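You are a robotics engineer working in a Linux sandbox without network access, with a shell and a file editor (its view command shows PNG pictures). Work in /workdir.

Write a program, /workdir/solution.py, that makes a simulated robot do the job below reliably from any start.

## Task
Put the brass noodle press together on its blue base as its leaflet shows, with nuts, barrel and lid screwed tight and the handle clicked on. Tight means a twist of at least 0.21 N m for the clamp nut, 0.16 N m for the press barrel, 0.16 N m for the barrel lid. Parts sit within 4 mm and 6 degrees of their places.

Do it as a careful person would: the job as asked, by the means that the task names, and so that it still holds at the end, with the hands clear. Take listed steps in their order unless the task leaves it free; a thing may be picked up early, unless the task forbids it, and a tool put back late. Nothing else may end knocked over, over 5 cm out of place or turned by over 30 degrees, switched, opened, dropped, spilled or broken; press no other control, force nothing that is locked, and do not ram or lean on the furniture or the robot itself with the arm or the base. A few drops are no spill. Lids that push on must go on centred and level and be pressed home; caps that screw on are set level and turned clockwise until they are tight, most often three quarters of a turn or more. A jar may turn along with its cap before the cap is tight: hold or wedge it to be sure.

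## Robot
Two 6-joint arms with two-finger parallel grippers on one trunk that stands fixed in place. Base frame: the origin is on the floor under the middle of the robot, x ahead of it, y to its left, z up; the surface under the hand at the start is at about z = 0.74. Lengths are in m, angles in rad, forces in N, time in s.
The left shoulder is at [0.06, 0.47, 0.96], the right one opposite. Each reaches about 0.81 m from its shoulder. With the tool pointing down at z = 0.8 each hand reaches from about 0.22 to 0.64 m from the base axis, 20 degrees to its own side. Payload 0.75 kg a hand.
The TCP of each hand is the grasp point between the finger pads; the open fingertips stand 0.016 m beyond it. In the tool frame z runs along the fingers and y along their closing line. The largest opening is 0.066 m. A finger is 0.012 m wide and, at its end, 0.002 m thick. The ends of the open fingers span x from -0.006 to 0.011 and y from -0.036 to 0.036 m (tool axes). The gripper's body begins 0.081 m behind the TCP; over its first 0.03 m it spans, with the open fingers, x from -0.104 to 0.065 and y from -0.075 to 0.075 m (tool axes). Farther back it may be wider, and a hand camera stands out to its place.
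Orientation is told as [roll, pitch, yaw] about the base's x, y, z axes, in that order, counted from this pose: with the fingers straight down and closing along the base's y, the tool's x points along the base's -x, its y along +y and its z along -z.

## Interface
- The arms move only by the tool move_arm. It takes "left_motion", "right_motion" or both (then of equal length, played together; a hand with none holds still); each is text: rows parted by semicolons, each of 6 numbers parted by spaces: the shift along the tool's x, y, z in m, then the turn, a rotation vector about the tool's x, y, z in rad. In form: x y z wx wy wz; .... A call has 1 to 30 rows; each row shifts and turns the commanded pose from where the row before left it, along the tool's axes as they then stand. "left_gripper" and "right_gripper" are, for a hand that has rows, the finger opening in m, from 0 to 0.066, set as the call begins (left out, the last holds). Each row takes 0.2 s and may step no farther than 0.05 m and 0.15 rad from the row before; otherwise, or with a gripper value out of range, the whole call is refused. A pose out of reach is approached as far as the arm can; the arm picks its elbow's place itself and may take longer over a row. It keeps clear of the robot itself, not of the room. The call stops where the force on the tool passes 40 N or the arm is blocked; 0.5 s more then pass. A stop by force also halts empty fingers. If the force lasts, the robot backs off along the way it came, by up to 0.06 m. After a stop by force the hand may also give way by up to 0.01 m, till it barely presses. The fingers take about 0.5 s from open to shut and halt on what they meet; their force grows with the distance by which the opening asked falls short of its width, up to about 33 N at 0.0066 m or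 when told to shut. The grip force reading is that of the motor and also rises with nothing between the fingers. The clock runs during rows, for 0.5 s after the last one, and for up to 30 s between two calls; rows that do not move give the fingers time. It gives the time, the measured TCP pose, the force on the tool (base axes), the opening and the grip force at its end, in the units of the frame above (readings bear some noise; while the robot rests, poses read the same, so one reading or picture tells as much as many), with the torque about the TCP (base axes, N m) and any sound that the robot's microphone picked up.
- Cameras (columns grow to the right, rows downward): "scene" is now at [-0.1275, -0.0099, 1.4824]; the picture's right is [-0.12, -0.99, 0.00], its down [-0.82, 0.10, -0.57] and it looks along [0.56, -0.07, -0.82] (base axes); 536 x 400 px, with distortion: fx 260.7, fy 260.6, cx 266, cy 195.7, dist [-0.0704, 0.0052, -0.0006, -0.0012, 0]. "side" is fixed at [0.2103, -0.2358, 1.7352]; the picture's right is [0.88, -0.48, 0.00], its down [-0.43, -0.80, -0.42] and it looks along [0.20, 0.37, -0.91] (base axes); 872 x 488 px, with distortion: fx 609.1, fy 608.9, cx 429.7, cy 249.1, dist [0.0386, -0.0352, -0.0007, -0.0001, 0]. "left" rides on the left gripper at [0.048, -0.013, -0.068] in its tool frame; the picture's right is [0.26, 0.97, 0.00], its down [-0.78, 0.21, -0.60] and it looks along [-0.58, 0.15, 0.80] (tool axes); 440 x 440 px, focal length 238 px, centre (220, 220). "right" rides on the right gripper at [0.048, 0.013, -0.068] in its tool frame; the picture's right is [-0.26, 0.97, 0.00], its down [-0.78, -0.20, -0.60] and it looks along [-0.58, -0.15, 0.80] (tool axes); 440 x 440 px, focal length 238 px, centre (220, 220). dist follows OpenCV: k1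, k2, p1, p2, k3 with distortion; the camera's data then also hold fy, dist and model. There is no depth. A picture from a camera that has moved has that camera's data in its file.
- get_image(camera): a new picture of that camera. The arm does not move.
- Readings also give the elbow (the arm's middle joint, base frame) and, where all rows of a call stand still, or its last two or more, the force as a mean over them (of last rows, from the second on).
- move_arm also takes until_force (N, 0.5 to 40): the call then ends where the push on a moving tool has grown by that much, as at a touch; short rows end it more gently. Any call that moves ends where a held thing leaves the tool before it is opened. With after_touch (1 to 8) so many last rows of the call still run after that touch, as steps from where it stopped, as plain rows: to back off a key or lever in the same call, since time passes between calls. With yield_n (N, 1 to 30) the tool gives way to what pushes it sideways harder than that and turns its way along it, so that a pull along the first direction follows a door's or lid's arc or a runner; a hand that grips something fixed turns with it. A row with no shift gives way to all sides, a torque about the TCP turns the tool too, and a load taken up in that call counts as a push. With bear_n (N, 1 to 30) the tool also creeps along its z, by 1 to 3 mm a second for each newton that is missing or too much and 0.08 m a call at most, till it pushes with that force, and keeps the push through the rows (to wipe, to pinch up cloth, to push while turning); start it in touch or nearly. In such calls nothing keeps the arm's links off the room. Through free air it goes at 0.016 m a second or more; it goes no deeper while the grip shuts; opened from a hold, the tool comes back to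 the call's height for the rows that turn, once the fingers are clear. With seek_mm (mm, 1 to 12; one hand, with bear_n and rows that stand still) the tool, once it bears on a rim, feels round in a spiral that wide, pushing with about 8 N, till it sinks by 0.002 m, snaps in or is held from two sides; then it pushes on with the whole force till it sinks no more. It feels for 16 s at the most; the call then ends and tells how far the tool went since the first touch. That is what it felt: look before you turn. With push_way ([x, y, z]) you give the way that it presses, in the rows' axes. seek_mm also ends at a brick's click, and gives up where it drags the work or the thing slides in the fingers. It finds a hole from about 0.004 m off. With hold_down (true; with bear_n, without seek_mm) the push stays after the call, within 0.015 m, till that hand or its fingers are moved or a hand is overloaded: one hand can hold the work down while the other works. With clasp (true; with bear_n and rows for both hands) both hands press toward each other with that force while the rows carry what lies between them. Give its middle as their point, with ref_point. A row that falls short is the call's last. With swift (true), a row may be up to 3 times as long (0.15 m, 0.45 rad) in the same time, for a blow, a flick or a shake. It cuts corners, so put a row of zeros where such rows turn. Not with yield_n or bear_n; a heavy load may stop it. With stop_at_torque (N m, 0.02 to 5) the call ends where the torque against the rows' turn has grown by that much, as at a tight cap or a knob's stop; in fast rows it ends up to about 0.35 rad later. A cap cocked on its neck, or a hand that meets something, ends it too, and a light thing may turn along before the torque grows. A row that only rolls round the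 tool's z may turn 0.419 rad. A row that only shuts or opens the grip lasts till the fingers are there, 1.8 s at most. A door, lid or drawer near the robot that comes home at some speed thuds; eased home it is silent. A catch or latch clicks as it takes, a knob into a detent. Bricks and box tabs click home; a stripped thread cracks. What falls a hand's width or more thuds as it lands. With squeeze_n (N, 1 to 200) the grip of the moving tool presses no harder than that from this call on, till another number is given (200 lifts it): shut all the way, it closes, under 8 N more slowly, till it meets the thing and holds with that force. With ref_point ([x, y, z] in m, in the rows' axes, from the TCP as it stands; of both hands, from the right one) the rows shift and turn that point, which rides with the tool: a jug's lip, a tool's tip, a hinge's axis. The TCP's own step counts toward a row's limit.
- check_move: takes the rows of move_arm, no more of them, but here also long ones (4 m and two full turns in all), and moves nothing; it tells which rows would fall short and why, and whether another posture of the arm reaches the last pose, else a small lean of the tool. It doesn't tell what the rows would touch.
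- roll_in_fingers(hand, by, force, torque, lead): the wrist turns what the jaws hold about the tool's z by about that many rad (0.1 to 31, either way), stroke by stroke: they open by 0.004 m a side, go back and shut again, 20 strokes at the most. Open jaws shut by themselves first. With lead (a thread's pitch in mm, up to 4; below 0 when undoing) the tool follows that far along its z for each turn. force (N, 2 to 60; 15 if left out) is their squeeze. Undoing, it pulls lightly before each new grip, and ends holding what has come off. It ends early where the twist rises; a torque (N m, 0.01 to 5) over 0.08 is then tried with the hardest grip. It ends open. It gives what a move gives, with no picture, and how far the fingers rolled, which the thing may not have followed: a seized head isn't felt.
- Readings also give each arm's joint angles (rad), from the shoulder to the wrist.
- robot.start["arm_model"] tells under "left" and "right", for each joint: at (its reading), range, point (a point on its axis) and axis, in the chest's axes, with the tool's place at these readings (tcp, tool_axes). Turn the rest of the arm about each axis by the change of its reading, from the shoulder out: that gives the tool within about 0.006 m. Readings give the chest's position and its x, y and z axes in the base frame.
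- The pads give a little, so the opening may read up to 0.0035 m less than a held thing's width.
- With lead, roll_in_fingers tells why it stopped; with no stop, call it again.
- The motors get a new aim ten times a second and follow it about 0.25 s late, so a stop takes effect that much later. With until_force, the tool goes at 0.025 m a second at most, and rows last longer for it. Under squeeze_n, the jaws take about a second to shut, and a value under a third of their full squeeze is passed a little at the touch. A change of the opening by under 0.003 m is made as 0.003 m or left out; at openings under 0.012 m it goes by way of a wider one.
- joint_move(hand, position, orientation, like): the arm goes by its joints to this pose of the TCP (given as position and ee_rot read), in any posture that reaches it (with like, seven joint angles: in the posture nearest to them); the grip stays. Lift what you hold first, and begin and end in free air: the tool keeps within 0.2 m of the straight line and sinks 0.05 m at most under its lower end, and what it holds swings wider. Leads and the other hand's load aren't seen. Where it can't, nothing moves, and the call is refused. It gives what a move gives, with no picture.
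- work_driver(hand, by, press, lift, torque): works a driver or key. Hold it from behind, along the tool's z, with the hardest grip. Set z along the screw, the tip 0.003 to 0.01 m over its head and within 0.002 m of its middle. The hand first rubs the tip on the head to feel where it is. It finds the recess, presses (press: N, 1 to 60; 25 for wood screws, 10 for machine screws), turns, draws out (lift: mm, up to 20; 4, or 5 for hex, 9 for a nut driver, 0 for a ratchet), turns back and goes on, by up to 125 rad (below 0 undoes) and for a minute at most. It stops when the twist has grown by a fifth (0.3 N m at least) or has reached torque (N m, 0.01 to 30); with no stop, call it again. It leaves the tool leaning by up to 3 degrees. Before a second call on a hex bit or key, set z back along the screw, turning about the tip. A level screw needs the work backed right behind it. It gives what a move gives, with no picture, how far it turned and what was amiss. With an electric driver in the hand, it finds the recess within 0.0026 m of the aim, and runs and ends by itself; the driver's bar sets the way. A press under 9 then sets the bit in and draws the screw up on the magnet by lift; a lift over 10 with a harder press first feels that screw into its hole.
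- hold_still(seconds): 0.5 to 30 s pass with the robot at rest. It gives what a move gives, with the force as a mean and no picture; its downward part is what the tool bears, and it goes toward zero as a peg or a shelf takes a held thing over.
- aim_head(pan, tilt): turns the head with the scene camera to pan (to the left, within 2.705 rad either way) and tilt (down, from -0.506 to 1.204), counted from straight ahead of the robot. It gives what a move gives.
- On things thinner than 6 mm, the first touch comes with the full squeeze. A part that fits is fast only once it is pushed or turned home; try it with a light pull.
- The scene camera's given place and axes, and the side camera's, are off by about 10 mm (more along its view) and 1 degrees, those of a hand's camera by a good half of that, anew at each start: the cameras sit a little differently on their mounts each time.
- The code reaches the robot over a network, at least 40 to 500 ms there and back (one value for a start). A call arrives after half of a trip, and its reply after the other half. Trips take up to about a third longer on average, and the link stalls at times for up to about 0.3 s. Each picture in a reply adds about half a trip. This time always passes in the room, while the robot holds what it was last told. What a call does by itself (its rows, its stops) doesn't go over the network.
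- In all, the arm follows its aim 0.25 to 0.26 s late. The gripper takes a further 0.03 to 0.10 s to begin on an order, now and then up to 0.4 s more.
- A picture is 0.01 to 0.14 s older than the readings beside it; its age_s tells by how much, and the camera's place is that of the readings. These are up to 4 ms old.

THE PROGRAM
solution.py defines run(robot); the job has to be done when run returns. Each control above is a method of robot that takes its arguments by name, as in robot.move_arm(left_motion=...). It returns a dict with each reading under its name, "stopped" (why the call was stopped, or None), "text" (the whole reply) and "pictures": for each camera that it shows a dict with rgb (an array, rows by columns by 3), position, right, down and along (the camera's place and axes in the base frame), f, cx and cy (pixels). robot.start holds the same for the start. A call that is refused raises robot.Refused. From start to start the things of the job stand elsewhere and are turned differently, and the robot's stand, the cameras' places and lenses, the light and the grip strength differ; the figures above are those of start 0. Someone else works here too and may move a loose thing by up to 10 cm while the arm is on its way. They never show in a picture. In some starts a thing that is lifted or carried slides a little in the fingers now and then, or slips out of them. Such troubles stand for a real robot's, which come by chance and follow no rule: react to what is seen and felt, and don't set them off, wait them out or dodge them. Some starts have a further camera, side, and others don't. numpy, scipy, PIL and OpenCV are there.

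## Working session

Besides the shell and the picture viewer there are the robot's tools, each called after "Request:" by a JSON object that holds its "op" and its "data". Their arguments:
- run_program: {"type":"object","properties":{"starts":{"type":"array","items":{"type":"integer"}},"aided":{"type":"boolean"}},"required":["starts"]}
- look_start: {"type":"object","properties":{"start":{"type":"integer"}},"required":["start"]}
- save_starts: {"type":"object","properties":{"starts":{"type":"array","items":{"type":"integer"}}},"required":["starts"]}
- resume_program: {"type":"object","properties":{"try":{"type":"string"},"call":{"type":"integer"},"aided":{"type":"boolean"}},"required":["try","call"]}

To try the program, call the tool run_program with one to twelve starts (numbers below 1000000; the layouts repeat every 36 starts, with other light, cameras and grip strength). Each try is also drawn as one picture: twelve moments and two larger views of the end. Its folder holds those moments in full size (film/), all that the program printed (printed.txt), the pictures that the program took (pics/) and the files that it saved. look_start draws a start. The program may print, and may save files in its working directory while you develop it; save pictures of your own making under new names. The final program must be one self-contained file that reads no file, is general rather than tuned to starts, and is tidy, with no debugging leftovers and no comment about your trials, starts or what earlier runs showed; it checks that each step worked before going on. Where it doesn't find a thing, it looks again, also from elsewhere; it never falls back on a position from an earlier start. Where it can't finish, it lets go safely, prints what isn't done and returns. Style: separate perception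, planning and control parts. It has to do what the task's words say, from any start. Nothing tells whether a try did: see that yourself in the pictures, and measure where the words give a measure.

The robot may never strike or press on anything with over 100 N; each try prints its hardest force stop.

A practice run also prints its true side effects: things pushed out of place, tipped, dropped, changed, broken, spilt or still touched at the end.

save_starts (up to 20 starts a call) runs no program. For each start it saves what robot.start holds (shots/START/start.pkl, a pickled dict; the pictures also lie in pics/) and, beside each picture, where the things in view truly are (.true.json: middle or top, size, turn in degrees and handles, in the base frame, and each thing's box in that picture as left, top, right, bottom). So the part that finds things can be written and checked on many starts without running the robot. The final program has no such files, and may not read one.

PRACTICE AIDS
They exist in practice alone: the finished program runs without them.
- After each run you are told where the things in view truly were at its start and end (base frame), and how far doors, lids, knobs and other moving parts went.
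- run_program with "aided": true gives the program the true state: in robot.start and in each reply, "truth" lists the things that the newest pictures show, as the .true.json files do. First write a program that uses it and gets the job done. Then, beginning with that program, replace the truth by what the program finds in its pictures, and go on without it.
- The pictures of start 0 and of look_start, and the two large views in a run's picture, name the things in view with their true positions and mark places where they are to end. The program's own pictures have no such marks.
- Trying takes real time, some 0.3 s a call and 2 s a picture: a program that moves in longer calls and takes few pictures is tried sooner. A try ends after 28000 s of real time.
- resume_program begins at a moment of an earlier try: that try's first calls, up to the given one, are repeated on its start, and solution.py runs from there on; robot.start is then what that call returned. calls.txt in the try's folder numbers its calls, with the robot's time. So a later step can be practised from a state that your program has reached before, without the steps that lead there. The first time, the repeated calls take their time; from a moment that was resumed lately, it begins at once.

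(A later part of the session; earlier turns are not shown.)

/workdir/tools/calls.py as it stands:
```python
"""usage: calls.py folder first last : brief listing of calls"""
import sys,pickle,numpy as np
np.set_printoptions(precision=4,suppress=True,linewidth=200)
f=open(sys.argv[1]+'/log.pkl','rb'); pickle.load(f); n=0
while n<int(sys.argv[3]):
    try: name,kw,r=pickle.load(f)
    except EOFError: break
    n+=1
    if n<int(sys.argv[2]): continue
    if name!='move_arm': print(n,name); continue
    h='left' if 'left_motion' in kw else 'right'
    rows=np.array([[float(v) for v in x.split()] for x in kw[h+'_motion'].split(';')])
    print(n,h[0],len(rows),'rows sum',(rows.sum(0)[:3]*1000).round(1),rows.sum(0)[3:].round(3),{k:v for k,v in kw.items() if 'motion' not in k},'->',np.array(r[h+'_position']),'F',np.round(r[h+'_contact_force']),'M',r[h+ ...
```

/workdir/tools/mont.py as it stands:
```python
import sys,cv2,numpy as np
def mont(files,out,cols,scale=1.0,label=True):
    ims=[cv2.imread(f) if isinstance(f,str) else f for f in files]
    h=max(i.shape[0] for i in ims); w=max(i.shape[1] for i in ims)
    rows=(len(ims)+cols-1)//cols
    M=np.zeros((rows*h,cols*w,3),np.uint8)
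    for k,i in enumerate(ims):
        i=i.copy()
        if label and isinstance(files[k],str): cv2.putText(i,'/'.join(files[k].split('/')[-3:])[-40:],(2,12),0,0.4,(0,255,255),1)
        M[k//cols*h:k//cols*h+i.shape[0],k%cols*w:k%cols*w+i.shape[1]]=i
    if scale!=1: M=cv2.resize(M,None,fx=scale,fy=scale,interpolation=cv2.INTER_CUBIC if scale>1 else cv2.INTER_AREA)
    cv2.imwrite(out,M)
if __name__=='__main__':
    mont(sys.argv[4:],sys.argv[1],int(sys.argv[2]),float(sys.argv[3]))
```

Request:
{"op": "run_program", "data": {"starts": [75,79,81,83,84,85,87,89,91,95]}}

```text
start 75: the program ran to its end; ended at 1453 s after 548 calls; force stops 0; side effects: none; picture: runs/023_start75/film.png
truly, at the start (base frame, m): press base middle [0.459, -0.093, 0.794], turned -87.0 degrees; enamel dish middle [0.546, 0.11, 0.755], turned 1.0 degrees; press bridge middle [0.357, 0.153, 0.748], turned -68.0 degrees; pierced die middle [0.58, -0.095, 0.748], turned -49.0 degrees; plunger middle [0.372, -0.298, 0.803], turned 16.0 degrees; clamp nut middle [0.332, -0.028, 0.747], turned 130.0 degrees; clamp nut middle [0.291, -0.116, 0.747], turned 33.0 degrees; press barrel middle [0.501, -0.288, 0.767], turned -15.0 degrees; barrel lid middle [0.607, -0.3, 0.749], turned 73.0 degrees; cross handle middle [0.309, -0.213, 0.754], turned -142.0 degrees; pot stand middle [0.485, -0.48, 0.811], turned -90.0 degrees; flame spreader middle [0.325, -0.415, 0.754], turned -90.0 degrees; filler cap middle [0.325, -0.5, 0.748], turned 90.0 degrees
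truly, at the end (base frame, m): press base middle [0.457, -0.093, 0.794], turned -87.0 degrees; enamel dish middle [0.458, -0.092, 0.772], turned -84.0 degrees; press bridge middle [0.458, -0.092, 0.833], turned 94.0 degrees; pierced die middle [0.575, -0.171, 0.748], turned -48.0 degrees; plunger middle [0.372, -0.298, 0.803], turned 16.0 degrees; clamp nut middle [0.462, -0.17, 0.842], turned -100.0 degrees; clamp nut middle [0.452, -0.014, 0.842], turned -49.0 degrees; press barrel middle [0.501, -0.288, 0.767], turned -15.0 degrees; barrel lid middle [0.607, -0.3, 0.749], turned 73.0 degrees; cross handle middle [0.309, -0.213, 0.754], turned -142.0 degrees; pot stand middle [0.485, -0.48, 0.811], turned -90.0 degrees; flame spreader middle [0.325, -0.415, 0.754], turned -90.0 degrees; filler cap middle [0.325, -0.5, 0.748], turned 90.0 degrees; wick knob middle [0.325, -0.575, 0.749], turned 90.0 degrees
Once more, since the bridge is not where it was.
Once more, since the nut 2 slipped out of the fingers.
Once more, since the nut 2 is not on its seat.
Once more, since the nut 2 is not on its seat.
Once more, since the nut 2 is not on its seat.
Once more, since the nut 2 is not on its seat.
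Once more, since the nut 2 is not on its seat.
Once more, since the nut 2 is not on its seat.
Once more, since the nut 2 is not on its seat.
Once more, since the nut 2 is not on its seat.
Once more, since the nut 2 is not on its seat.
Once more, since the nut 2 is not between the fingers.
Given up, since the nut 2 is not between the fingers. Not done: nut 2, die, barrel, plunger, lid, handle.

start 79: the program ran to its end; ended at 2028 s after 915 calls; force stops 0; side effects: none; picture: runs/023_start79/film.png
truly, at the start (base frame, m): press base middle [0.585, -0.044, 0.794], turned 95.0 degrees; enamel dish middle [0.568, 0.177, 0.755], turned 67.0 degrees; press bridge middle [0.425, 0.142, 0.748], turned -106.0 degrees; pierced die middle [0.386, -0.206, 0.748], turned 103.0 degrees; plunger middle [0.538, -0.231, 0.803], turned -32.0 degrees; clamp nut middle [0.403, -0.054, 0.747], turned 29.0 degrees; clamp nut middle [0.674, -0.282, 0.747], turned -171.0 degrees; press barrel middle [0.642, -0.206, 0.787], turned -69.0 degrees; barrel lid middle [0.561, -0.342, 0.749], turned 14.0 degrees; cross handle middle [0.464, -0.334, 0.754], turned 101.0 degrees; pot stand middle [0.585, -0.53, 0.811], turned -90.0 degrees; flame spreader middle [0.425, -0.465, 0.754], turned -90.0 degrees; filler cap middle [0.425, -0.55, 0.748], turned 90.0 degrees; wick knob middle [0.425, -0.625, 0.749], turned 90.0 degrees
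truly, at the end (base frame, m): press base middle [0.583, -0.044, 0.794], turned 95.0 degrees; enamel dish middle [0.583, -0.043, 0.772], turned 150.0 degrees; press bridge middle [0.582, -0.044, 0.833], turned -85.0 degrees; pierced die middle [0.583, -0.044, 0.843], turned -150.0 degrees; plunger middle [0.583, -0.044, 0.914], turned 67.0 degrees; clamp nut middle [0.59, -0.122, 0.842], turned 97.0 degrees; clamp nut middle [0.577, 0.034, 0.842], turned 152.0 degrees; press barrel middle [0.582, -0.044, 0.884], turned 90.0 degrees; barrel lid middle [0.582, -0.044, 0.93], turned 169.0 degrees; cross handle middle [0.583, -0.044, 0.979], turned -87.0 degrees; flame spreader middle [0.425, -0.465, 0.754], turned -90.0 degrees; pot stand middle [0.585, -0.53, 0.811], turned -90.0 degrees; filler cap middle [0.425, -0.55, 0.748], turned 90.0 degrees
Once more, since the barrel lies badly in the hand.
The press is put together.

start 81: the program ran to its end; ended at 1656 s after 702 calls; force stops 0; side effects: none; picture: runs/023_start81/film.png
truly, at the start (base frame, m): press base middle [0.486, 0.055, 0.794], turned 16.0 degrees; enamel dish middle [0.545, 0.297, 0.755], turned -167.0 degrees; press bridge middle [0.324, 0.283, 0.748], turned -100.0 degrees; pierced die middle [0.512, -0.181, 0.748], turned -168.0 degrees; plunger middle [0.381, -0.098, 0.803], turned -75.0 degrees; clamp nut middle [0.292, 0.094, 0.747], turned -74.0 degrees; clamp nut middle [0.392, -0.244, 0.747], turned 16.0 degrees; press barrel middle [0.307, -0.022, 0.767], turned -4.0 degrees; barrel lid middle [0.561, -0.091, 0.749], turned -120.0 degrees; cross handle middle [0.445, -0.111, 0.754], turned -88.0 degrees; flame spreader middle [0.325, -0.315, 0.754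], turned -90.0 degrees; pot stand middle [0.485, -0.38, 0.811], turned -90.0 degrees; filler cap middle [0.325, -0.4, 0.748], turned 90.0 degrees; wick knob middle [0.325, -0.475, 0.749], turned 90.0 degrees
truly, at the end (base frame, m): press base middle [0.486, 0.056, 0.794], turned 16.0 degrees; enamel dish middle [0.487, 0.056, 0.772], turned -178.0 degrees; press bridge middle [0.486, 0.055, 0.833], turned -163.0 degrees; pierced die middle [0.486, 0.055, 0.843], turned -101.0 degrees; plunger middle [0.485, 0.054, 0.914], turned -61.0 degrees; clamp nut middle [0.411, 0.034, 0.842], turned 77.0 degrees; clamp nut middle [0.561, 0.077, 0.842], turned -34.0 degrees; press barrel middle [0.486, 0.055, 0.884], turned 115.0 degrees; barrel lid middle [0.486, 0.055, 0.93], turned -124.0 degrees; cross handle middle [0.485, 0.054, 0.979], turned -164.0 degrees; pot stand middle [0.485, -0.38, 0.811], turned -90.0 degrees; filler cap middle [0.325, -0.4, 0.748], turned 90.0 degrees; wick knob middle [0.325, -0.475, 0.749], turned 90.0 degrees; flame spreader middle [0.325, -0.315, 0.754], turned -90.0 degrees
The press is put together.

start 83: the program ran to its end; ended at 1463 s after 618 calls; force stops 0; side effects: none; picture: runs/023_start83/film.png
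truly, at the start (base frame, m): press base middle [0.429, 0.111, 0.794], turned -96.0 degrees; enamel dish middle [0.484, 0.357, 0.755], turned -155.0 degrees; press bridge middle [0.288, 0.313, 0.748], turned -80.0 degrees; pierced die middle [0.536, -0.186, 0.748], turned -50.0 degrees; plunger middle [0.293, -0.196, 0.803], turned 9.0 degrees; clamp nut middle [0.244, 0.15, 0.747], turned -105.0 degrees; clamp nut middle [0.425, -0.072, 0.747], turned 139.0 degrees; press barrel middle [0.498, -0.062, 0.767], turned 84.0 degrees; barrel lid middle [0.44, -0.168, 0.749], turned -6.0 degrees; cross handle middle [0.287, -0.05, 0.754], turned 17.0 degrees; pot stand middle [0.435, -0.33, 0.811], turned -90.0 degrees; flame spreader middle [0.275, -0.265, 0.754], turned -90.0 degrees; filler cap middle [0.275, -0.35, 0.748], turned 90.0 degrees; wick knob middle [0.275, -0.425, 0.749], turned 90.0 degrees
truly, at the end (base frame, m): press base middle [0.429, 0.111, 0.794], turned -96.0 degrees; enamel dish middle [0.428, 0.112, 0.772], turned -179.0 degrees; press bridge middle [0.428, 0.111, 0.833], turned -95.0 degrees; pierced die middle [0.428, 0.11, 0.843], turned 45.0 degrees; plunger middle [0.428, 0.111, 0.914], turned -154.0 degrees; clamp nut middle [0.436, 0.188, 0.842], turned 53.0 degrees; clamp nut middle [0.421, 0.033, 0.842], turned -151.0 degrees; press barrel middle [0.428, 0.111, 0.884], turned 135.0 degrees; barrel lid middle [0.428, 0.111, 0.93], turned 89.0 degrees; cross handle middle [0.428, 0.111, 0.979], turned -96.0 degrees; pot stand middle [0.435, -0.33, 0.811], turned -90.0 degrees; wick knob middle [0.275, -0.425, 0.749], turned 90.0 degrees; filler cap middle [0.275, -0.35, 0.748], turned 90.0 degrees; stove tank middle [0.41, -0.575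, 0.798], turned -90.0 degrees; flame spreader middle [0.275, -0.265, 0.754], turned -90.0 degrees
Once more, since the plunger does not go onto its seat.
The press is put together.

start 84: the program ran to its end; ended at 1414 s after 600 calls; force stops 0; side effects: none; picture: runs/023_start84/film.png
truly, at the start (base frame, m): press base middle [0.466, -0.115, 0.794], turned -170.0 degrees; enamel dish middle [0.499, 0.095, 0.755], turned 148.0 degrees; press bridge middle [0.31, 0.119, 0.748], turned 99.0 degrees; pierced die middle [0.313, -0.335, 0.748], turned 118.0 degrees; plunger middle [0.397, -0.3, 0.803], turned -103.0 degrees; clamp nut middle [0.304, -0.098, 0.747], turned -1.0 degrees; clamp nut middle [0.276, -0.031, 0.747], turned -98.0 degrees; press barrel middle [0.591, -0.274, 0.767], turned 30.0 degrees; barrel lid middle [0.596, -0.375, 0.749], turned -2.0 degrees; cross handle middle [0.298, -0.23, 0.754], turned -56.0 degrees; pot stand middle [0.485, -0.53, 0.811], turned -90.0 degrees; flame spreader middle [0.325, -0.465, 0.754], turned -90.0 degrees; filler cap middle [0.325, -0.55, 0.748], turned 90.0 degrees
truly, at the end (base frame, m): press base middle [0.466, -0.116, 0.794], turned -170.0 degrees; enamel dish middle [0.467, -0.116, 0.772], turned -125.0 degrees; press bridge middle [0.465, -0.116, 0.833], turned 10.0 degrees; pierced die middle [0.465, -0.116, 0.843], turned 59.0 degrees; plunger middle [0.465, -0.116, 0.914], turned -69.0 degrees; clamp nut middle [0.543, -0.102, 0.842], turned 71.0 degrees; clamp nut middle [0.389, -0.13, 0.842], turned 40.0 degrees; press barrel middle [0.465, -0.116, 0.884], turned -89.0 degrees; barrel lid middle [0.465, -0.116, 0.93], turned 77.0 degrees; cross handle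 middle [0.465, -0.116, 0.979], turned 12.0 degrees; pot stand middle [0.485, -0.53, 0.811], turned -90.0 degrees; flame spreader middle [0.325, -0.465, 0.754], turned -90.0 degrees; filler cap middle [0.325, -0.55, 0.748], turned 90.0 degrees; wick knob middle [0.325, -0.625, 0.749], turned 90.0 degrees
Once more, since the dish is not where it was.
The press is put together.

start 85: the program ran to its end; ended at 1678 s after 624 calls; force stops 0; side effects: none; picture: runs/023_start85/film.png
truly, at the start (base frame, m): press base middle [0.432, 0.118, 0.794], turned -92.0 degrees; enamel dish middle [0.473, 0.327, 0.755], turned 3.0 degrees; press bridge middle [0.31, 0.36, 0.748], turned 67.0 degrees; pierced die middle [0.329, -0.031, 0.748], turned -70.0 degrees; plunger middle [0.41, -0.072, 0.803], turned 77.0 degrees; clamp nut middle [0.486, 0.414, 0.747], turned -82.0 degrees; clamp nut middle [0.3, 0.192, 0.747], turned 105.0 degrees; press barrel middle [0.241, -0.038, 0.767], turned 124.0 degrees; barrel lid middle [0.518, -0.044, 0.749], turned 84.0 degrees; cross handle middle [0.343, -0.168, 0.754], turned -31.0 degrees; pot stand middle [0.435, -0.33, 0.811], turned -90.0 degrees; flame spreader middle [0.275, -0.265, 0.754], turned -90.0 degrees; filler cap middle [0.275, -0.35, 0.748], turned 90.0 degrees
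truly, at the end (base frame, m): press base middle [0.432, 0.118, 0.794], turned -92.0 degrees; enamel dish middle [0.433, 0.117, 0.772], turned -13.0 degrees; press bridge middle [0.432, 0.119, 0.833], turned -92.0 degrees; pierced die middle [0.433, 0.118, 0.843], turned -162.0 degrees; plunger middle [0.432, 0.119, 0.914], turned 94.0 degrees; clamp nut middle [0.43, 0.04, 0.842], turned 8.0 degrees; clamp nut middle [0.434, 0.196, 0.842], turned -92.0 degrees; press barrel middle [0.432, 0.119, 0.884], turned 127.0 degrees; barrel lid middle [0.432, 0.119, 0.93], turned -137.0 degrees; cross handle middle [0.432, 0.119, 0.979], turned -94.0 degrees; pot stand middle [0.435, -0.33, 0.811], turned -90.0 degrees; wick knob middle [0.275, -0.425, 0.749], turned 90.0 degrees; filler cap middle [0.275, -0.35, 0.748], turned 90.0 degrees; stove tank middle [0.41, -0.575, 0.798], turned -90.0 degrees; flame spreader middle [0.275, -0.265, 0.754], turned -90.0 degrees
Once more, since the dish is not where it was.
Once more, since the nut 1 is not on its seat.
Once more, since the nut 1 is not on its seat.
Once more, since the nut 1 is not on its seat.
The press is put together.

start 87: the program ran to its end; ended at 1782 s after 753 calls; force stops 0; side effects: none; picture: runs/023_start87/film.png
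truly, at the start (base frame, m): press base middle [0.492, 0.06, 0.794], turned 91.0 degrees; enamel dish middle [0.423, 0.264, 0.755], turned -87.0 degrees; press bridge middle [0.302, 0.205, 0.748], turned -98.0 degrees; pierced die middle [0.372, 0.054, 0.748], turned 158.0 degrees; plunger middle [0.332, -0.073, 0.803], turned -134.0 degrees; clamp nut middle [0.225, 0.214, 0.747], turned 74.0 degrees; clamp nut middle [0.296, 0.01, 0.747], turned -101.0 degrees; press barrel middle [0.525, -0.277, 0.767], turned -177.0 degrees; barrel lid middle [0.344, -0.248, 0.749], turned 89.0 degrees; cross handle middle [0.266, -0.209, 0.754], turned -96.0 degrees; pot stand middle [0.435, -0.43, 0.811], turned -90.0 degrees; flame spreader middle [0.275, -0.365, 0.754], turned -90.0 degrees; filler cap middle [0.275, -0.45, 0.748], turned 90.0 degrees; press leaflet middle [0.716, -0.021, 0.873], turned -91.0 degrees
truly, at the end (base frame, m): press base middle [0.492, 0.059, 0.794], turned 91.0 degrees; enamel dish middle [0.492, 0.059, 0.772], turned -129.0 degrees; press bridge middle [0.491, 0.059, 0.833], turned 91.0 degrees; pierced die middle [0.49, 0.059, 0.843], turned 38.0 degrees; plunger middle [0.492, 0.058, 0.914], turned -80.0 degrees; clamp nut middle [0.493, -0.019, 0.842], turned -148.0 degrees; clamp nut middle [0.49, 0.137, 0.842], turned 34.0 degrees; press barrel middle [0.491, 0.059, 0.884], turned 103.0 degrees; barrel lid middle [0.491, 0.059, 0.93], turned -142.0 degrees; cross handle middle [0.492, 0.058, 0.979], turned 89.0 degrees; pot stand middle [0.435, -0.43, 0.811], turned -90.0 degrees; filler cap middle [0.275, -0.45, 0.748], turned 90.0 degrees; flame spreader middle [0.275, -0.365, 0.754], turned -90.0 degrees; wick knob middle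 [0.275, -0.525, 0.749], turned 90.0 degrees
Once more, since the nut 1 is not on its seat.
Once more, since the barrel slipped out of the fingers.
Once more, since the barrel sits askew.
Once more, since the barrel is not where it was.
The press is put together.

start 89: the program ran to its end; ended at 1528 s after 580 calls; force stops 0; side effects: none; picture: runs/023_start89/film.png
truly, at the start (base frame, m): press base middle [0.331, -0.003, 0.794], turned 8.0 degrees; enamel dish middle [0.435, 0.199, 0.755], turned 173.0 degrees; press bridge middle [0.315, 0.249, 0.748], turned -90.0 degrees; pierced die middle [0.465, -0.248, 0.748], turned -87.0 degrees; plunger middle [0.516, 0.037, 0.803], turned 44.0 degrees; clamp nut middle [0.223, 0.177, 0.747], turned -167.0 degrees; clamp nut middle [0.445, -0.159, 0.747], turned 90.0 degrees; press barrel middle [0.561, -0.222, 0.767], turned -150.0 degrees; barrel lid middle [0.382, -0.127, 0.749], turned 10.0 degrees; cross handle middle [0.274, -0.198, 0.754], turned 6.0 degrees; flame spreader middle [0.275, -0.365, 0.754], turned -90.0 degrees; pot stand middle [0.435, -0.43, 0.811], turned -90.0 degrees; press leaflet middle [0.673, 0.073, 0.873], turned -88.0 degrees; filler cap middle [0.275, -0.45, 0.748], turned 90.0 degrees
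truly, at the end (base frame, m): press base middle [0.331, -0.004, 0.794], turned 10.0 degrees; enamel dish middle [0.331, -0.005, 0.772], turned 166.0 degrees; press bridge middle [0.33, -0.004, 0.833], turned 10.0 degrees; pierced die middle [0.331, -0.005, 0.843], turned 34.0 degrees; plunger middle [0.331, -0.005, 0.914], turned 21.0 degrees; clamp nut middle [0.408, 0.009, 0.842], turned 18.0 degrees; clamp nut middle [0.254, -0.018, 0.842], turned -97.0 degrees; press barrel middle [0.33, -0.004, 0.884], turned 131.0 degrees; barrel lid middle [0.33, -0.004, 0.93], turned 84.0 degrees; cross handle middle [0.331, -0.005, 0.979], turned -170.0 degrees; pot stand middle [0.435, -0.43, 0.811], turned -90.0 degrees; filler cap middle [0.275, -0.45, 0.748], turned 90.0 degrees; flame spreader middle [0.275, -0.365, 0.754], turned -90.0 degrees; wick knob middle [0.275, -0.525, 0.749], turned 90.0 degrees
Once more, since the hand was stopped in turning the nut 1.
Once more, since the hand was stopped in turning the nut 2.
The press is put together.

start 91: the program ran to its end; ended at 1808 s after 914 calls; force stops 0; side effects: none; picture: runs/023_start91/film.png
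truly, at the start (base frame, m): press base middle [0.511, -0.027, 0.794], turned -81.0 degrees; enamel dish middle [0.634, 0.221, 0.755], turned -178.0 degrees; press bridge middle [0.46, 0.216, 0.748], turned 161.0 degrees; pierced die middle [0.385, -0.108, 0.748], turned -178.0 degrees; plunger middle [0.693, -0.309, 0.803], turned -39.0 degrees; clamp nut middle [0.386, -0.027, 0.747], turned -87.0 degrees; clamp nut middle [0.407, -0.203, 0.747], turned 106.0 degrees; press barrel middle [0.577, -0.208, 0.767], turned -16.0 degrees; barrel lid middle [0.497, -0.315, 0.749], turned 147.0 degrees; cross handle middle [0.411, -0.296, 0.754], turned -106.0 degrees; flame spreader middle [0.425, -0.415, 0.754], turned -90.0 degrees; pot stand middle [0.585, -0.48, 0.811], turned -90.0 degrees; filler cap middle [0.425, -0.5, 0.748], turned 90.0 degrees
truly, at the end (base frame, m): press base middle [0.512, -0.027, 0.794], turned -80.0 degrees; enamel dish middle [0.512, -0.027, 0.772], turned 129.0 degrees; press bridge middle [0.511, -0.027, 0.833], turned 100.0 degrees; pierced die middle [0.511, -0.026, 0.843], turned -8.0 degrees; plunger middle [0.511, -0.026, 0.914], turned -6.0 degrees; clamp nut middle [0.498, 0.05, 0.842], turned -68.0 degrees; clamp nut middle [0.525, -0.104, 0.842], turned 111.0 degrees; press barrel middle [0.511, -0.027, 0.884], turned 92.0 degrees; barrel lid middle [0.511, -0.027, 0.93], turned -36.0 degrees; cross handle middle [0.511, -0.026, 0.979], turned 100.0 degrees; pot stand middle [0.585, -0.48, 0.811], turned -90.0 degrees; flame spreader middle [0.425, -0.415, 0.754], turned -90.0 degrees; filler cap middle [0.425, -0.5, 0.748], turned 90.0 degrees; wick knob middle [0.425, -0.575, 0.749], turned 90.0 degrees
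Once more, since the bridge is not where it was.
Once more, since the bridge is not where it was.
Once more, since the lid is not on its seat.
Once more, since the lid is not on its seat.
Once more, since the lid is not on its seat.
Once more, since the lid is not on its seat.
Once more, since the lid is not on its seat.
Once more, since the lid is not on its seat.
Once more, since the lid is not on its seat.
Once more, since the lid is not on its seat.
The press is put together.

start 95: the program ran to its end; ended at 1392 s after 602 calls; force stops 0; side effects: none; picture: runs/023_start95/film.png
truly, at the start (base frame, m): press base middle [0.347, 0.027, 0.794], turned -81.0 degrees; enamel dish middle [0.469, 0.215, 0.755], turned -89.0 degrees; press bridge middle [0.356, 0.256, 0.748], turned -88.0 degrees; pierced die middle [0.246, 0.231, 0.748], turned 34.0 degrees; plunger middle [0.529, -0.293, 0.803], turned 86.0 degrees; clamp nut middle [0.232, -0.196, 0.747], turned -130.0 degrees; clamp nut middle [0.269, 0.302, 0.747], turned 167.0 degrees; press barrel middle [0.47, -0.197, 0.767], turned -90.0 degrees; barrel lid middle [0.306, -0.235, 0.749], turned 155.0 degrees; cross handle middle [0.335, -0.136, 0.754], turned 151.0 degrees; pot stand middle [0.435, -0.43, 0.811], turned -90.0 degrees; flame spreader middle [0.275, -0.365, 0.754], turned -90.0 degrees; press leaflet middle [0.667, 0.013, 0.873], turned -99.0 degrees; filler cap middle [0.275, -0.45, 0.748], turned 90.0 degrees
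truly, at the end (base frame, m): press base middle [0.348, 0.028, 0.794], turned -80.0 degrees; enamel dish middle [0.347, 0.027, 0.772], turned -111.0 degrees; press bridge middle [0.347, 0.028, 0.833], turned -80.0 degrees; pierced die middle [0.348, 0.028, 0.843], turned 33.0 degrees; plunger middle [0.348, 0.028, 0.914], turned 136.0 degrees; clamp nut middle [0.334, 0.104, 0.842], turned 146.0 degrees; clamp nut middle [0.361, -0.049, 0.842], turned -64.0 degrees; press barrel middle [0.347, 0.028, 0.884], turned 26.0 degrees; barrel lid middle [0.347, 0.028, 0.93], turned -49.0 degrees; cross handle middle [0.348, 0.028, 0.979], turned 102.0 degrees; pot stand middle [0.435, -0.43, 0.811], turned -90.0 degrees; filler cap middle [0.275, -0.45, 0.748], turned 90.0 degrees; flame spreader middle [0.275, -0.365, 0.754], turned -90.0 degrees; wick knob middle [0.275, -0.525, 0.749], turned 90.0 degrees
Once more, since the hand was stopped in turning the nut 1.
The press is put together.
```

```bash
cd /workdir; L=$(grep -n "TROUBLE" runs/023_start75/dev.txt | grep "nut 2" | head -1 | cut -d: -f1); sed -n "$((L-10)),$((L+52))p" runs/023_start75/dev.txt | cut -c1-190
```

```text
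224 t609   check_seat nut 1 
      seat 0.01 nut 1[-77.6  -0.8  95.3] lean[-0.4  0.3] 0.46 turn 0.0
225 t612 fit nut 2 
225 t612  find_missing 
225 t612  pick move(nut 2 right c1.9 tilt23 ->seat) 
225 t612   approach move(nut 2 right c1.9 tilt23 ->seat) 0.035 
227        look r 0.1deg 1.5mm ba:0.74 nu2:0.66
233        look r 0.0deg 0.1mm ba:0.69 nu2*0.61
233 t627  insert right 
   !! [234] stopped in row 4 (right hand): the held thing left the tool; the commanded pose is now the measured one
234    TROUBLE in insert the nut 2 slipped out of the fingers w0.0 F[-2 -1  1] M-0.06
234   TROUBLE in fit the nut 2 slipped out of the fingers 
234 t630 clear_hands 
234 t630  let_go right w0.0 F[-2 -1  1] M-0.06
237 t634 fit nut 2 
237 t634  find_missing 
239        look r 0.2deg 2.4mm ba:0.72(1.7mm 0.3deg) di:0.76 br:0.72 ba:0.61 pl:0.75 ha:0.60
241        look r 0.3deg 0.4mm ba:0.52 di:0.73 br:0.68 ha:0.63
243        look r 0.2deg 1.5mm ba:0.73 di:0.73 br:0.75 nu1:0.65 ba:0.59 li:0.76 ha:0.46
      things base [ 0.462 -0.086  0.795]; dish [ 0.461 -0.085  0.772]; bridge [ 0.463 -0.086  0.834]; nut 1 [ 0.466 -0.164  0.843]; nut 2 [ 0.322 -0.086  0.747]; die [ 0.578 -0.163  0.748]; 
243 t646  pick move(nut 2 left c2.3 tilt22 ->seat) 
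243 t646   approach move(nut 2 left c2.3 tilt22 ->seat) 0.035 
247        look l 0.6deg 2.5mm ba:0.65 br:0.65 nu1:0.69 nu2:0.43 ba:0.60 li:0.57 ha:0.44
255        look l 0.1deg 0.6mm ba:0.62 br:0.63 nu2*0.45 ba:0.59
255 t678  insert left 
257        look l 0.2deg 0.9mm ba:0.54 di:0.53 br:0.68 nu2*0.47 di:0.60
257 t683   _pass_gate left nut 2 0.109 
259        look l 0.1deg 0.2mm ba:0.60 di:0.64 br:0.67 nu2*0.50
261 t690    _works_down left nut 2 0.1065 
      after _works_down w28.6 F[ 3 -4  2] M-0.05 nut 2[78.4  1.9 99.9] lean[ 0.2 -0.5] True ()
262 t691   _works_down left nut 2 0.107 
      after _works_down w28.6 F[-8 14 -1] M0.05 nut 2[78.6  1.8 99.4] lean[-0.  -0.7] True (1, 2, 3, 4)
      after insert w28.6 F[-8 14 -1] M0.05
262 t691  _turn left nut 2 1.745 
263 t695   let_go left w28.6 F[-12  13  -1] M0.12
      turned 100 
265 t698  inspect left nut 2 
267        look l 0.6deg 4.8mm ba:0.50(1.9mm 0.1deg) di:0.58 br:0.63 nu1:0.65 nu2:0.11 di:0.60 pl:0.61
267 t700   check_seat nut 2 
267     TROUBLE in check_seat the nut 2 is not on its seat 
267    TROUBLE in inspect the nut 2 is not on its seat w43.7 F[ 14 -14   0] M-0.15 nut 2[78.1 -0.  -0.8] lean[-0.  0.]
267   TROUBLE in fit the nut 2 is not on its seat 
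267 t700 clear_hands 
268 t702 review_press 
273        look r 0.3deg 0.3mm ba:0.73 di:0.66 br:0.61 nu1:0.56 nu2!MISSED0.11 di:0.58 ba:0.63 pl:0.72 ha:0.56
275        look r 0.1deg 0.3mm ba:0.77 di:0.61 br:0.61 nu1:0.57 nu2!MISSED0.11 di:0.56
275 t726 fit nut 2 
275 t726  find_missing 
277        look r 0.1deg 1.5mm ba:0.66 di:0.68 br:0.63 nu1:0.55 di:0.59
279        look r 0.3deg 0.2mm ba:0.77 di:0.64 br:0.59
281        look r 0.2deg 0.8mm ba:0.69 di:0.50 br:0.72 di:0.64 ha:0.36
281 t738   find_on_press nut 2 
281 t738    check_seat nut 2 
      seat -0.05 nut 2[78.6  1.8 94.5] lean[ 0.2 -0.2] 0.43 turn 0.0
      things base [ 0.461 -0.086  0.795]; dish [ 0.461 -0.085  0.773]; bridge [ 0.462 -0.086  0.835]; nut 1 [ 0.466 -0.164  0.843]; nut 2 [ 0.455 -0.008  0.843]; die [ 0.578 -0.163  0.748]; 
281 t738  screw_home nut 2 
281 t738   approach move(nut 2 right c2.1 tilt22) 0.021 
283        look r 0.2deg 1.2mm ba:0.75 br:0.74 nu2:0.17
286 t751   _turn right nut 2 1.92 0.07 
287 t758    let_go right w28.3 F[ -6 -12   1] M0.14
      turned 110 
291        look r 0.1deg 0.4mm ba:0.85 br:0.76 nu2:0.23
291 t767   check_seat nut 2 
```

```bash
cd /workdir && for s in 85 87 91; do echo == $s; grep -B3 "TROUBLE in check_seat" runs/023_start$s/dev.txt | grep -v "^--" | head -14 | cut -c1-170; done
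```

```text
== 85
      turned 330 
143        look l 0.2deg 1.0mm ba:0.75 di:0.62 br:0.69 nu1:0.34 nu2:0.73 di:0.70 ba:0.82 pl:0.65
143 t376   check_seat nut 1 
143     TROUBLE in check_seat the nut 1 is not on its seat 
      turned 290 
167        look l 0.1deg 0.6mm ba:0.63 di:0.83 br:0.58 nu1:0.33 di:0.67
167 t442   check_seat nut 1 
167     TROUBLE in check_seat the nut 1 is not on its seat 
      turned 250 
216        look l 0.1deg 0.6mm ba:0.68 di:0.84 br:0.69 nu1:0.34 li:0.71
216 t588   check_seat nut 1 
216     TROUBLE in check_seat the nut 1 is not on its seat 
== 87
      turned 47 RESISTED
260        look r 0.1deg 0.8mm ba:0.55 br:0.50 nu1:0.40 di:0.51
260 t601   check_seat nut 1 
260     TROUBLE in check_seat the nut 1 is not on its seat 
479        look r 0.3deg 1.7mm ba:0.52 di:0.77 br:0.66 pl:0.72 li:0.64 ha:0.50
479 t1171   find_on_press barrel 
479 t1171    check_seat barrel 
479      TROUBLE in check_seat the barrel sits askew 
== 91
      turned 40 RESISTED
680        look r 0.0deg 0.1mm ba:0.80 br:0.71 ba:0.74 pl:0.66 li:0.69
680 t1374   check_seat lid 
680     TROUBLE in check_seat the lid is not on its seat 
      turned 8 RESISTED
701        look r 0.0deg 0.2mm br:0.60 ba:0.74 pl:0.65 li:0.69
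701 t1413   check_seat lid 
701     TROUBLE in check_seat the lid is not on its seat 
      turned 12 RESISTED
729        look l 0.1deg 0.2mm br:0.76 nu1:0.69 nu2:0.61 ba:0.67 pl:0.59 li:0.70
729 t1468   check_seat lid 
729     TROUBLE in check_seat the lid is not on its seat 
      turned 0 RESISTED
754        look r 0.1deg 0.4mm br:0.75 nu2:0.64 ba:0.71 pl:0.59 li:0.72
```

```bash
cd /workdir && python3 tools/mont.py v/m.png 3 1.0 runs/023_start75/ov0247.jpg runs/023_start75/ov0259.jpg runs/023_start75/ov0291.jpg runs/023_start85/ov0143.jpg runs/023_start87/ov0260.jpg runs/023_start91/ov0680.jpg
```

```text
(no output)
```

View /workdir/v/m.png

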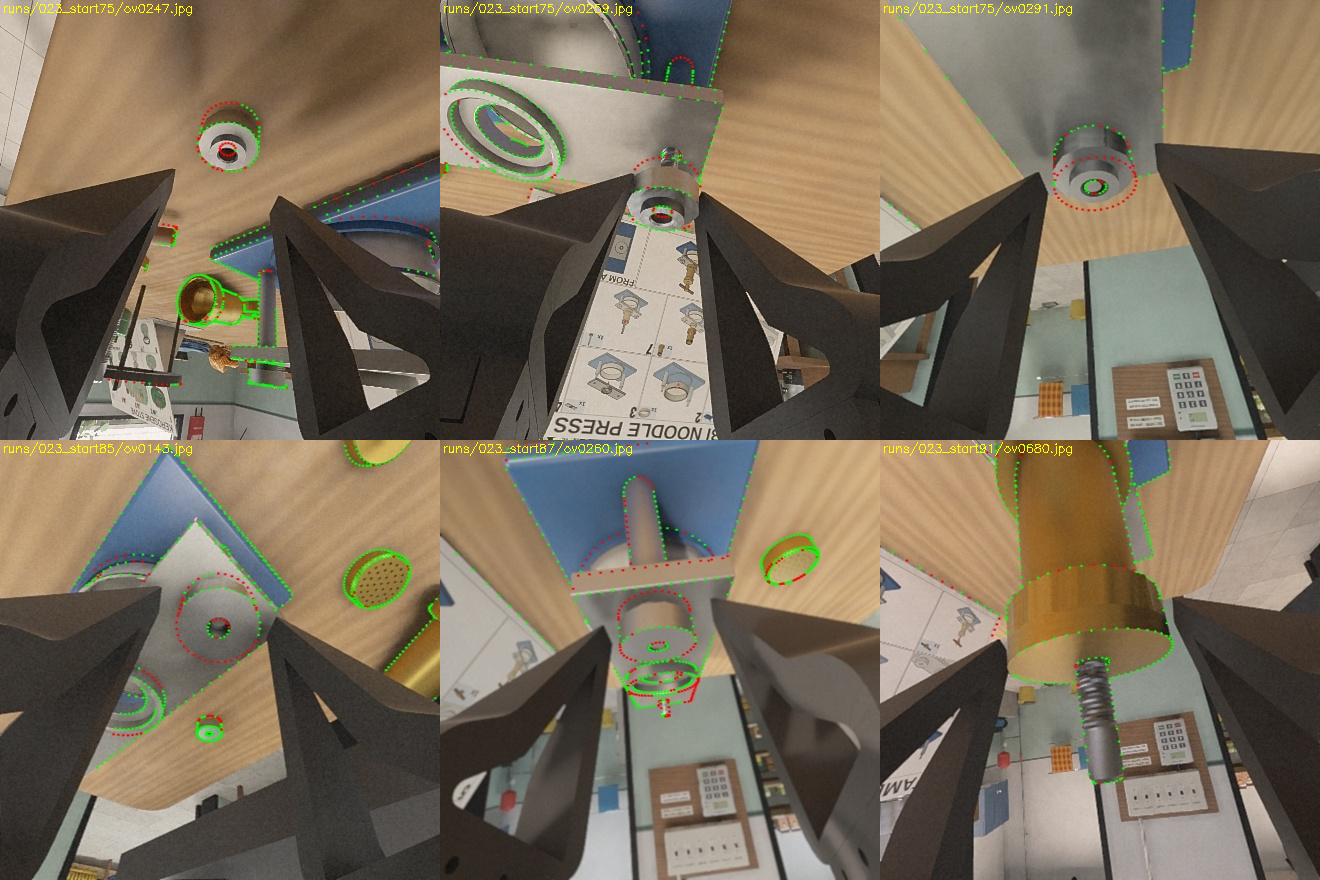

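```bash
cd /workdir && grep "turned\|  seat \|TROUBLE in [cts]" runs/023_start75/dev.txt | sed -n '12,70p' | cut -c1-110 | paste - - | cut -c1-200; for s in 79 83 89 95 87 91; do echo == $s; grep -B4 "TROUBLE" runs/023_start$s/dev.txt | grep -v "^--" | grep -v "TROUBLE in fit" | grep -B4 "lies badly\|does not go\|was stopped\|slipped\|askew" | head -14 | cut -c1-200; done
```

```text
      turned 55 RESISTED	      seat -0.01 nut 1[-77.7  -0.8  95.1] lean[ 0.1 -0. ] 0.45 turn 0.0
      turned 12 RESISTED	      seat 0.01 nut 1[-77.6  -0.8  95.3] lean[-0.4  0.3] 0.46 turn 0.0
      turned 100 	267     TROUBLE in check_seat the nut 2 is not on its seat 
      seat -0.05 nut 2[78.6  1.8 94.5] lean[ 0.2 -0.2] 0.43 turn 0.0	      turned 110 
291     TROUBLE in check_seat the nut 2 is not on its seat 	291    TROUBLE in screw_home the nut 2 is not on its seat 
      seat -0.08 nut 2[78.2  1.6 95.1] lean[0. 1.] 0.39 turn 0.0	      turned 110 
316     TROUBLE in check_seat the nut 2 is not on its seat 	316    TROUBLE in screw_home the nut 2 is not on its seat 
      seat 0.00 nut 2[77.7  1.8 94.4] lean[-0.  -0.2] 0.41 turn 0.0	      turned 110 
339     TROUBLE in check_seat the nut 2 is not on its seat 	339    TROUBLE in screw_home the nut 2 is not on its seat 
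      seat 0.02 nut 2[78.   1.4 95. ] lean[-0.2  0.2] 0.37 turn 0.0	      turned 90 
360     TROUBLE in check_seat the nut 2 is not on its seat 	360    TROUBLE in screw_home the nut 2 is not on its seat 
      seat -0.01 nut 2[77.7  1.5 94.7] lean[-0.   0.5] 0.40 turn 0.0	      turned 110 
386     TROUBLE in check_seat the nut 2 is not on its seat 	386    TROUBLE in screw_home the nut 2 is not on its seat 
      seat 0.08 nut 2[78.3  1.6 94.9] lean[0.1 0.2] 0.43 turn 0.0	      turned 80 
      turned 80 	      turned 80 
      turned 80 	      turned 80 
      turned 80 	448     TROUBLE in check_seat the nut 2 is not on its seat 
448    TROUBLE in screw_home the nut 2 is not on its seat 	      seat 0.00 nut 2[78.1  1.2 95.1] lean[-0.2 -0.2] 0.39 turn 0.0
      turned 110 	473     TROUBLE in check_seat the nut 2 is not on its seat 
473    TROUBLE in screw_home the nut 2 is not on its seat 	      seat 0.06 nut 2[77.9  1.5 95. ] lean[-0.4  0.7] 0.37 turn 0.0
      turned 100 	495     TROUBLE in check_seat the nut 2 is not on its seat 
495    TROUBLE in screw_home the nut 2 is not on its seat 	      seat -0.01 nut 2[77.7  1.6 94.8] lean[-0.3  0.4] 0.36 turn 0.0
      turned 90 	      seat -0.12 nut 2[ 73.7   1.9 104.3] lean[-0.5  0.5] 0.41 turn 0.0
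523    TROUBLE in screw_home the nut 2 is not between the fingers 	543    TROUBLE in screw_home the nut 2 is not between the fingers 
== 79
623        look r 0.2deg 0.9mm ba:0.60
629        look r 0.0deg 0.0mm ba*0.66(2.2mm 0.4deg)
629 t1418  insert right 
631        look r 0.1deg 0.7mm ba:0.86 br:0.58 nu2:0.74 ba*0.76(11.4mm 8.3deg)
631    TROUBLE in insert the barrel lies badly in the hand w42.5 F[ 0  0 -1] M0.02 barrel[  7.9   1.1 122.3] lean[-6.4  1.7]
== 83
455        look l 0.1deg 0.3mm ba:0.79 br:0.84 nu2:0.51 ba:0.18 pl*0.35 ha:0.62
458 t1132    _works_down left plunger 0.1885 
459        look l 0.0deg 0.4mm ba:0.79 br:0.84 nu2:0.55 ba:0.05 pl*0.38 ha:0.60
      after _works_down w10.4 F[ 5 -9  9] M0.07 plunger[ -1.2  -1.7 194.9] lean[ 1.  -0.2] False (2, 3, 4)
465     TROUBLE in _pass_gate the plunger does not go onto its seat w10.4 F[ 5 -9  9] M0.07 plunger[ -1.2  -1.7 194.9] lean[ 1.  -0.2]
465    TROUBLE in insert the plunger does not go onto its seat w10.4 F[ 5 -9  9] M0.07 plunger[ -1.2  -1.7 194.9] lean[ 1.  -0.2]
== 89
206 t570   check_seat nut 1 
      seat -0.09 nut 1[-78.2   0.1  95.1] lean[ 0.5 -0.3] 0.46 turn 0.0
209 t575   _turn left nut 1 1.92 0.07 
   !! [210] stopped in row 28 (left hand): the held thing left the tool; the commanded pose is now the measured one
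210     TROUBLE in _turn the hand was stopped in turning the nut 1 w0.0 F[-1  1  1] M-0.08 nut 1[-78.2   0.1  95.1] lean[ 0.5 -0.3]
210    TROUBLE in screw_home the hand was stopped in turning the nut 1 
336 t946   check_seat nut 2 
      seat -0.12 nut 2[77.6 -0.3 95.3] lean[ 0.6 -0. ] 0.44 turn 0.0
338 t950   _turn left nut 2 1.92 0.07 
   !! [339] stopped in row 20 (left hand): the held thing left the tool; the commanded pose is now the measured one
339     TROUBLE in _turn the hand was stopped in turning the nut 2 w0.0 F[ 6 -8  1] M-0.12 nut 2[77.6 -0.3 95.3] lean[ 0.6 -0. ]
339    TROUBLE in screw_home the hand was stopped in turning the nut 2 
== 95
204 t503   check_seat nut 1 
      seat 0.00 nut 1[-78.   -0.2  94.8] lean[-0.1  0.5] 0.61 turn 0.0
206 t506   _turn right nut 1 1.92 0.07 
   !! [207] stopped in row 28 (right hand): the held thing left the tool; the commanded pose is now the measured one
207     TROUBLE in _turn the hand was stopped in turning the nut 1 w0.0 F[-4 -4  0] M-0.04 nut 1[-78.   -0.2  94.8] lean[-0.1  0.5]
207    TROUBLE in screw_home the hand was stopped in turning the nut 1 
== 87
467        look l 0.1deg 0.4mm ba*0.65(3.0mm 0.8deg) li:0.75
467 t1138  insert left 
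   !! [468] heard: thud
   !! [468] stopped in row 8 (left hand): the held thing left the tool; the commanded pose is now the measured one
468    TROUBLE in insert the barrel slipped out of the fingers w0.0 F[ 0 -1  1] M0.11
477        look r 0.2deg 1.3mm ba:0.73 di:0.63 br:0.58 nu1:0.30 pl:0.46 ha:0.41
479        look r 0.3deg 1.7mm ba:0.52 di:0.77 br:0.66 pl:0.72 li:0.64 ha:0.50
479 t1171   find_on_press barrel 
479 t1171    check_seat barrel 
479      TROUBLE in check_seat the barrel sits askew 
479     TROUBLE in find_on_press the barrel sits askew 
479    TROUBLE in find_missing the barrel sits askew 
== 91
```

```bash
cd /workdir && python3 tools/calls.py runs/023_start89 198 212 | cut -c1-230; python3 tools/calls.py runs/023_start95 196 208 | cut -c1-230; for s in 79 81 83 84 85 87 89 91 95; do echo -n "$s: "; grep "turned\|fit " runs/023_start$s/dev.txt | grep -v TROUBLE | sed 's/.*fit \(...\).*/| \1/; s/ *turned //; s/ RESISTED/R/' | tr '\n' ' ' | sed 's/| dis | bri//; s/| die//; s/| plu//' | cut -c1-330; echo; done
```

```text
198 l 29 rows sum [ 1.1  8.  -3.1] [ 0.005 -0.012 -1.922] {} -> [ 0.2483 -0.0192  0.8546] F [  5. -10.  -2.] M -0.09 w 0.0439 q   
199 get_image
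200 l 1 rows sum [ 1.2  1.6 -1.9] [0.    0.006 0.016] {} -> [ 0.2471 -0.0199  0.8555] F [  5. -12.  -2.] M 0.08 w 0.0439 q   
201 l 3 rows sum [0. 0. 0.] [0. 0. 0.] {'left_gripper': 0.0} -> [ 0.2466 -0.0199  0.8555] F [ 4. -8.  0.] M 0.01 w 0.0269 q   
202 l 28 rows sum [ 0.6 -9.4 10.5] [-0.006 -0.017  1.917] {'stop_at_torque': 0.3} -> [ 0.2476 -0.0204  0.8551] F [ 2. -3.  1.] M -0.5 w 0.0269 q  stopped in row 8 (left hand): the torque grew by the amount asked; the commanded pos
203 l 1 rows sum [0. 0. 0.] [0. 0. 0.] {} -> [ 0.2476 -0.0204  0.8551] F [ 2. -3.  1.] M -0.37 w 0.0268 q   
204 l 3 rows sum [0. 0. 0.] [0. 0. 0.] {'left_gripper': 0.044} -> [ 0.2477 -0.0205  0.8551] F [ 1. -3.  1.] M -0.11 w 0.0438 q   
205 l 7 rows sum [ 0.1  3.2 -3.9] [ 0.004  0.002 -0.397] {} -> [ 0.2475 -0.0186  0.8539] F [  6. -11.  -1.] M -0.09 w 0.0438 q   
206 get_image
207 l 1 rows sum [ 3.8 -0.1 -4.1] [0.005 0.014 0.028] {} -> [ 0.247  -0.0189  0.8544] F [ 3. -5. -4.] M 0.08 w 0.0438 q   
208 l 1 rows sum [ 3.  -1.1 -3.1] [0.005 0.01  0.004] {} -> [ 0.2472 -0.0205  0.8559] F [-1.  3. -5.] M 0.06 w 0.0438 q   
209 l 3 rows sum [0. 0. 0.] [0. 0. 0.] {'left_gripper': 0.0} -> [ 0.2466 -0.0207  0.8559] F [-2.  5. -2.] M 0.09 w 0.0289 q   
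210 l 28 rows sum [-4.8 -8.2 14.8] [-0.012 -0.033  1.918] {'stop_at_torque': 0.3} -> [ 0.2261 -0.0245  0.8536] F [-1.  1.  1.] M -0.08 w 0.0 q  stopped in row 28 (left hand): the held thing left the tool; the commanded pose is now
211 l 1 rows sum [0. 0. 0.] [0. 0. 0.] {} -> [ 0.2261 -0.0245  0.8536] F [ 2. -5.  1.] M -0.09 w 0.0 q   
212 l 3 rows sum [0. 0. 0.] [0. 0. 0.] {'left_gripper': 0.044} -> [ 0.2261 -0.0245  0.8535] F [ 0. -3.  0.] M 0.04 w 0.0437 q   
196 r 29 rows sum [ 1.2  8.7 -1.3] [ 0.002 -0.016 -1.912] {} -> [ 0.3583 -0.0581  0.8575] F [ 7. 10. -1.] M -0.07 w 0.0437 q   
197 get_image
198 r 1 rows sum [ 0.8  0.7 -3.6] [ 0.003  0.006 -0.001] {} -> [ 0.3587 -0.0582  0.8583] F [ 7. 11. -2.] M -0.1 w 0.0437 q   
199 r 3 rows sum [0. 0. 0.] [0. 0. 0.] {'right_gripper': 0.0} -> [ 0.3595 -0.0587  0.8587] F [4. 6. 1.] M -0.15 w 0.0289 q   
200 r 28 rows sum [ 1.8 -8.7 10.8] [-0.007 -0.018  1.929] {'stop_at_torque': 0.3} -> [ 0.358  -0.058   0.8585] F [-1.  2.  1.] M -0.52 w 0.027 q  stopped in row 8 (right hand): the torque grew by the amount asked; the commanded po
201 r 1 rows sum [0. 0. 0.] [0. 0. 0.] {} -> [ 0.358  -0.058   0.8585] F [-0. -0.  1.] M -0.4 w 0.0267 q   
202 r 3 rows sum [0. 0. 0.] [0. 0. 0.] {'right_gripper': 0.044} -> [ 0.3583 -0.0576  0.8585] F [1. 2. 1.] M -0.05 w 0.0437 q   
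203 r 7 rows sum [ 0.9  3.3 -1.2] [ 0.006  0.001 -0.4  ] {} -> [ 0.3573 -0.0596  0.8559] F [-2. -2. -1.] M -0.15 w 0.0437 q   
204 get_image
205 r 1 rows sum [ 4.6 -0.5 -7.7] [0.003 0.02  0.024] {} -> [ 0.3592 -0.059   0.8574] F [-0.  0. -3.] M 0.1 w 0.0437 q   
206 r 3 rows sum [0. 0. 0.] [0. 0. 0.] {'right_gripper': 0.0} -> [ 0.3594 -0.0587  0.8579] F [-7. -6. -3.] M 0.07 w 0.0289 q   
207 r 28 rows sum [-2.2 -8.6 13.8] [-0.008 -0.028  1.921] {'stop_at_torque': 0.3} -> [ 0.3739 -0.0743  0.8554] F [-4. -4. -0.] M -0.04 w 0.0 q  stopped in row 28 (right hand): the held thing left the tool; the commanded pose is no
208 r 1 rows sum [0. 0. 0.] [0. 0. 0.] {} -> [ 0.3739 -0.0743  0.8555] F [-3. -3. -1.] M -0.05 w 0.0 q   
79:  | nut 90  110  110  110  110  110  110  110  110  110  110  110  110  110  110  110  110  110  110  55R 12R | nut 70  90  90  90  90  90  90  90  90  90  90  90  90  90  90  90  90  90  90  90  90  90  90  90  35R 59R  | bar | bar 90  80  80  80  80  80  80  80  80  12R 0R  | lid 70  80  80  80  80  80  80  80  80  36R 12R | ha

81:  | nut 320  330  330  330  330  330  110  110  16R 16R | nut 100  100  100  100  100  100  100  100  100  100  100  100  100  100  100  100  100  100  100  100  100  100  100  100R 20R  | bar 120  120  120  120  120  110  12R 4R  | lid 70  130  130  130  130  110  20R 4R | han 8  

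83:  | nut 100  330  330  330  330  330  330  102R 20R | nut 320  320  320  320  320  320  110  110  47R 4R  | bar 320  320  86R 8R  | plu | lid 190  320  226R 4R | han 

84: | dis  | nut 330  330  330  330  330  330  110  102R 12R | nut 120  120  120  120  120  120  120  120  120  120  120  120  120  120  120  120  120  110  82R 43R  | bar 250  320  110  47R 8R  | lid 140  320  110  110  51R 0R | han 

85: | dis  | nut 310  330  | nut 290  | nut 250  250  250  250  | nut 110  110  59R 16R | nut 320  320  320  320  320  320  289R 20R  | bar 320  320  98R 8R  | lid 230  320  110  59R 0R | han 

87:  | nut 80  120  120  120  120  120  120  120  120  120  120  120  120  120  120  120  120  120  47R | nut 28R 40R | nut 320  320  320  320  320  320  110  110  67R 20R  | bar | bar | bar | bar 90  110  110  110  110  110  90R 4R  | lid 60  100  100  100  100  100  100  100  40R 0R | han 

89:  | nut 330  320  320  320  320  320  110  110  24R | nut 35R 8R | nut 190  330  330  330  330  330  330  59R | nut 27R 31R  | bar 320  320  79R 20R  | lid 150  320  251R 4R | han 

91:  | bri | bri | nut 140  140  140  140  140  140  140  140  140  140  140  140  140  140  140  110  55R 12R | nut 120  120  120  120  120  120  120  120  120  120  120  120  120  120  120  120  120  110  35R 59R  | bar 90  100  100  100  100  100  100  100  44R 16R  | lid 90  100  100  100  100  100  100  40R | lid 8R | lid 12R |

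95:  | nut 120  330  330  330  330  330  110  110  110  110  24R | nut 43R 0R | nut 100  320  320  320  320  320  320  110  63R 24R  | bar 250  320  110  59R 0R  | lid 110  320  295R 8R | han 
```

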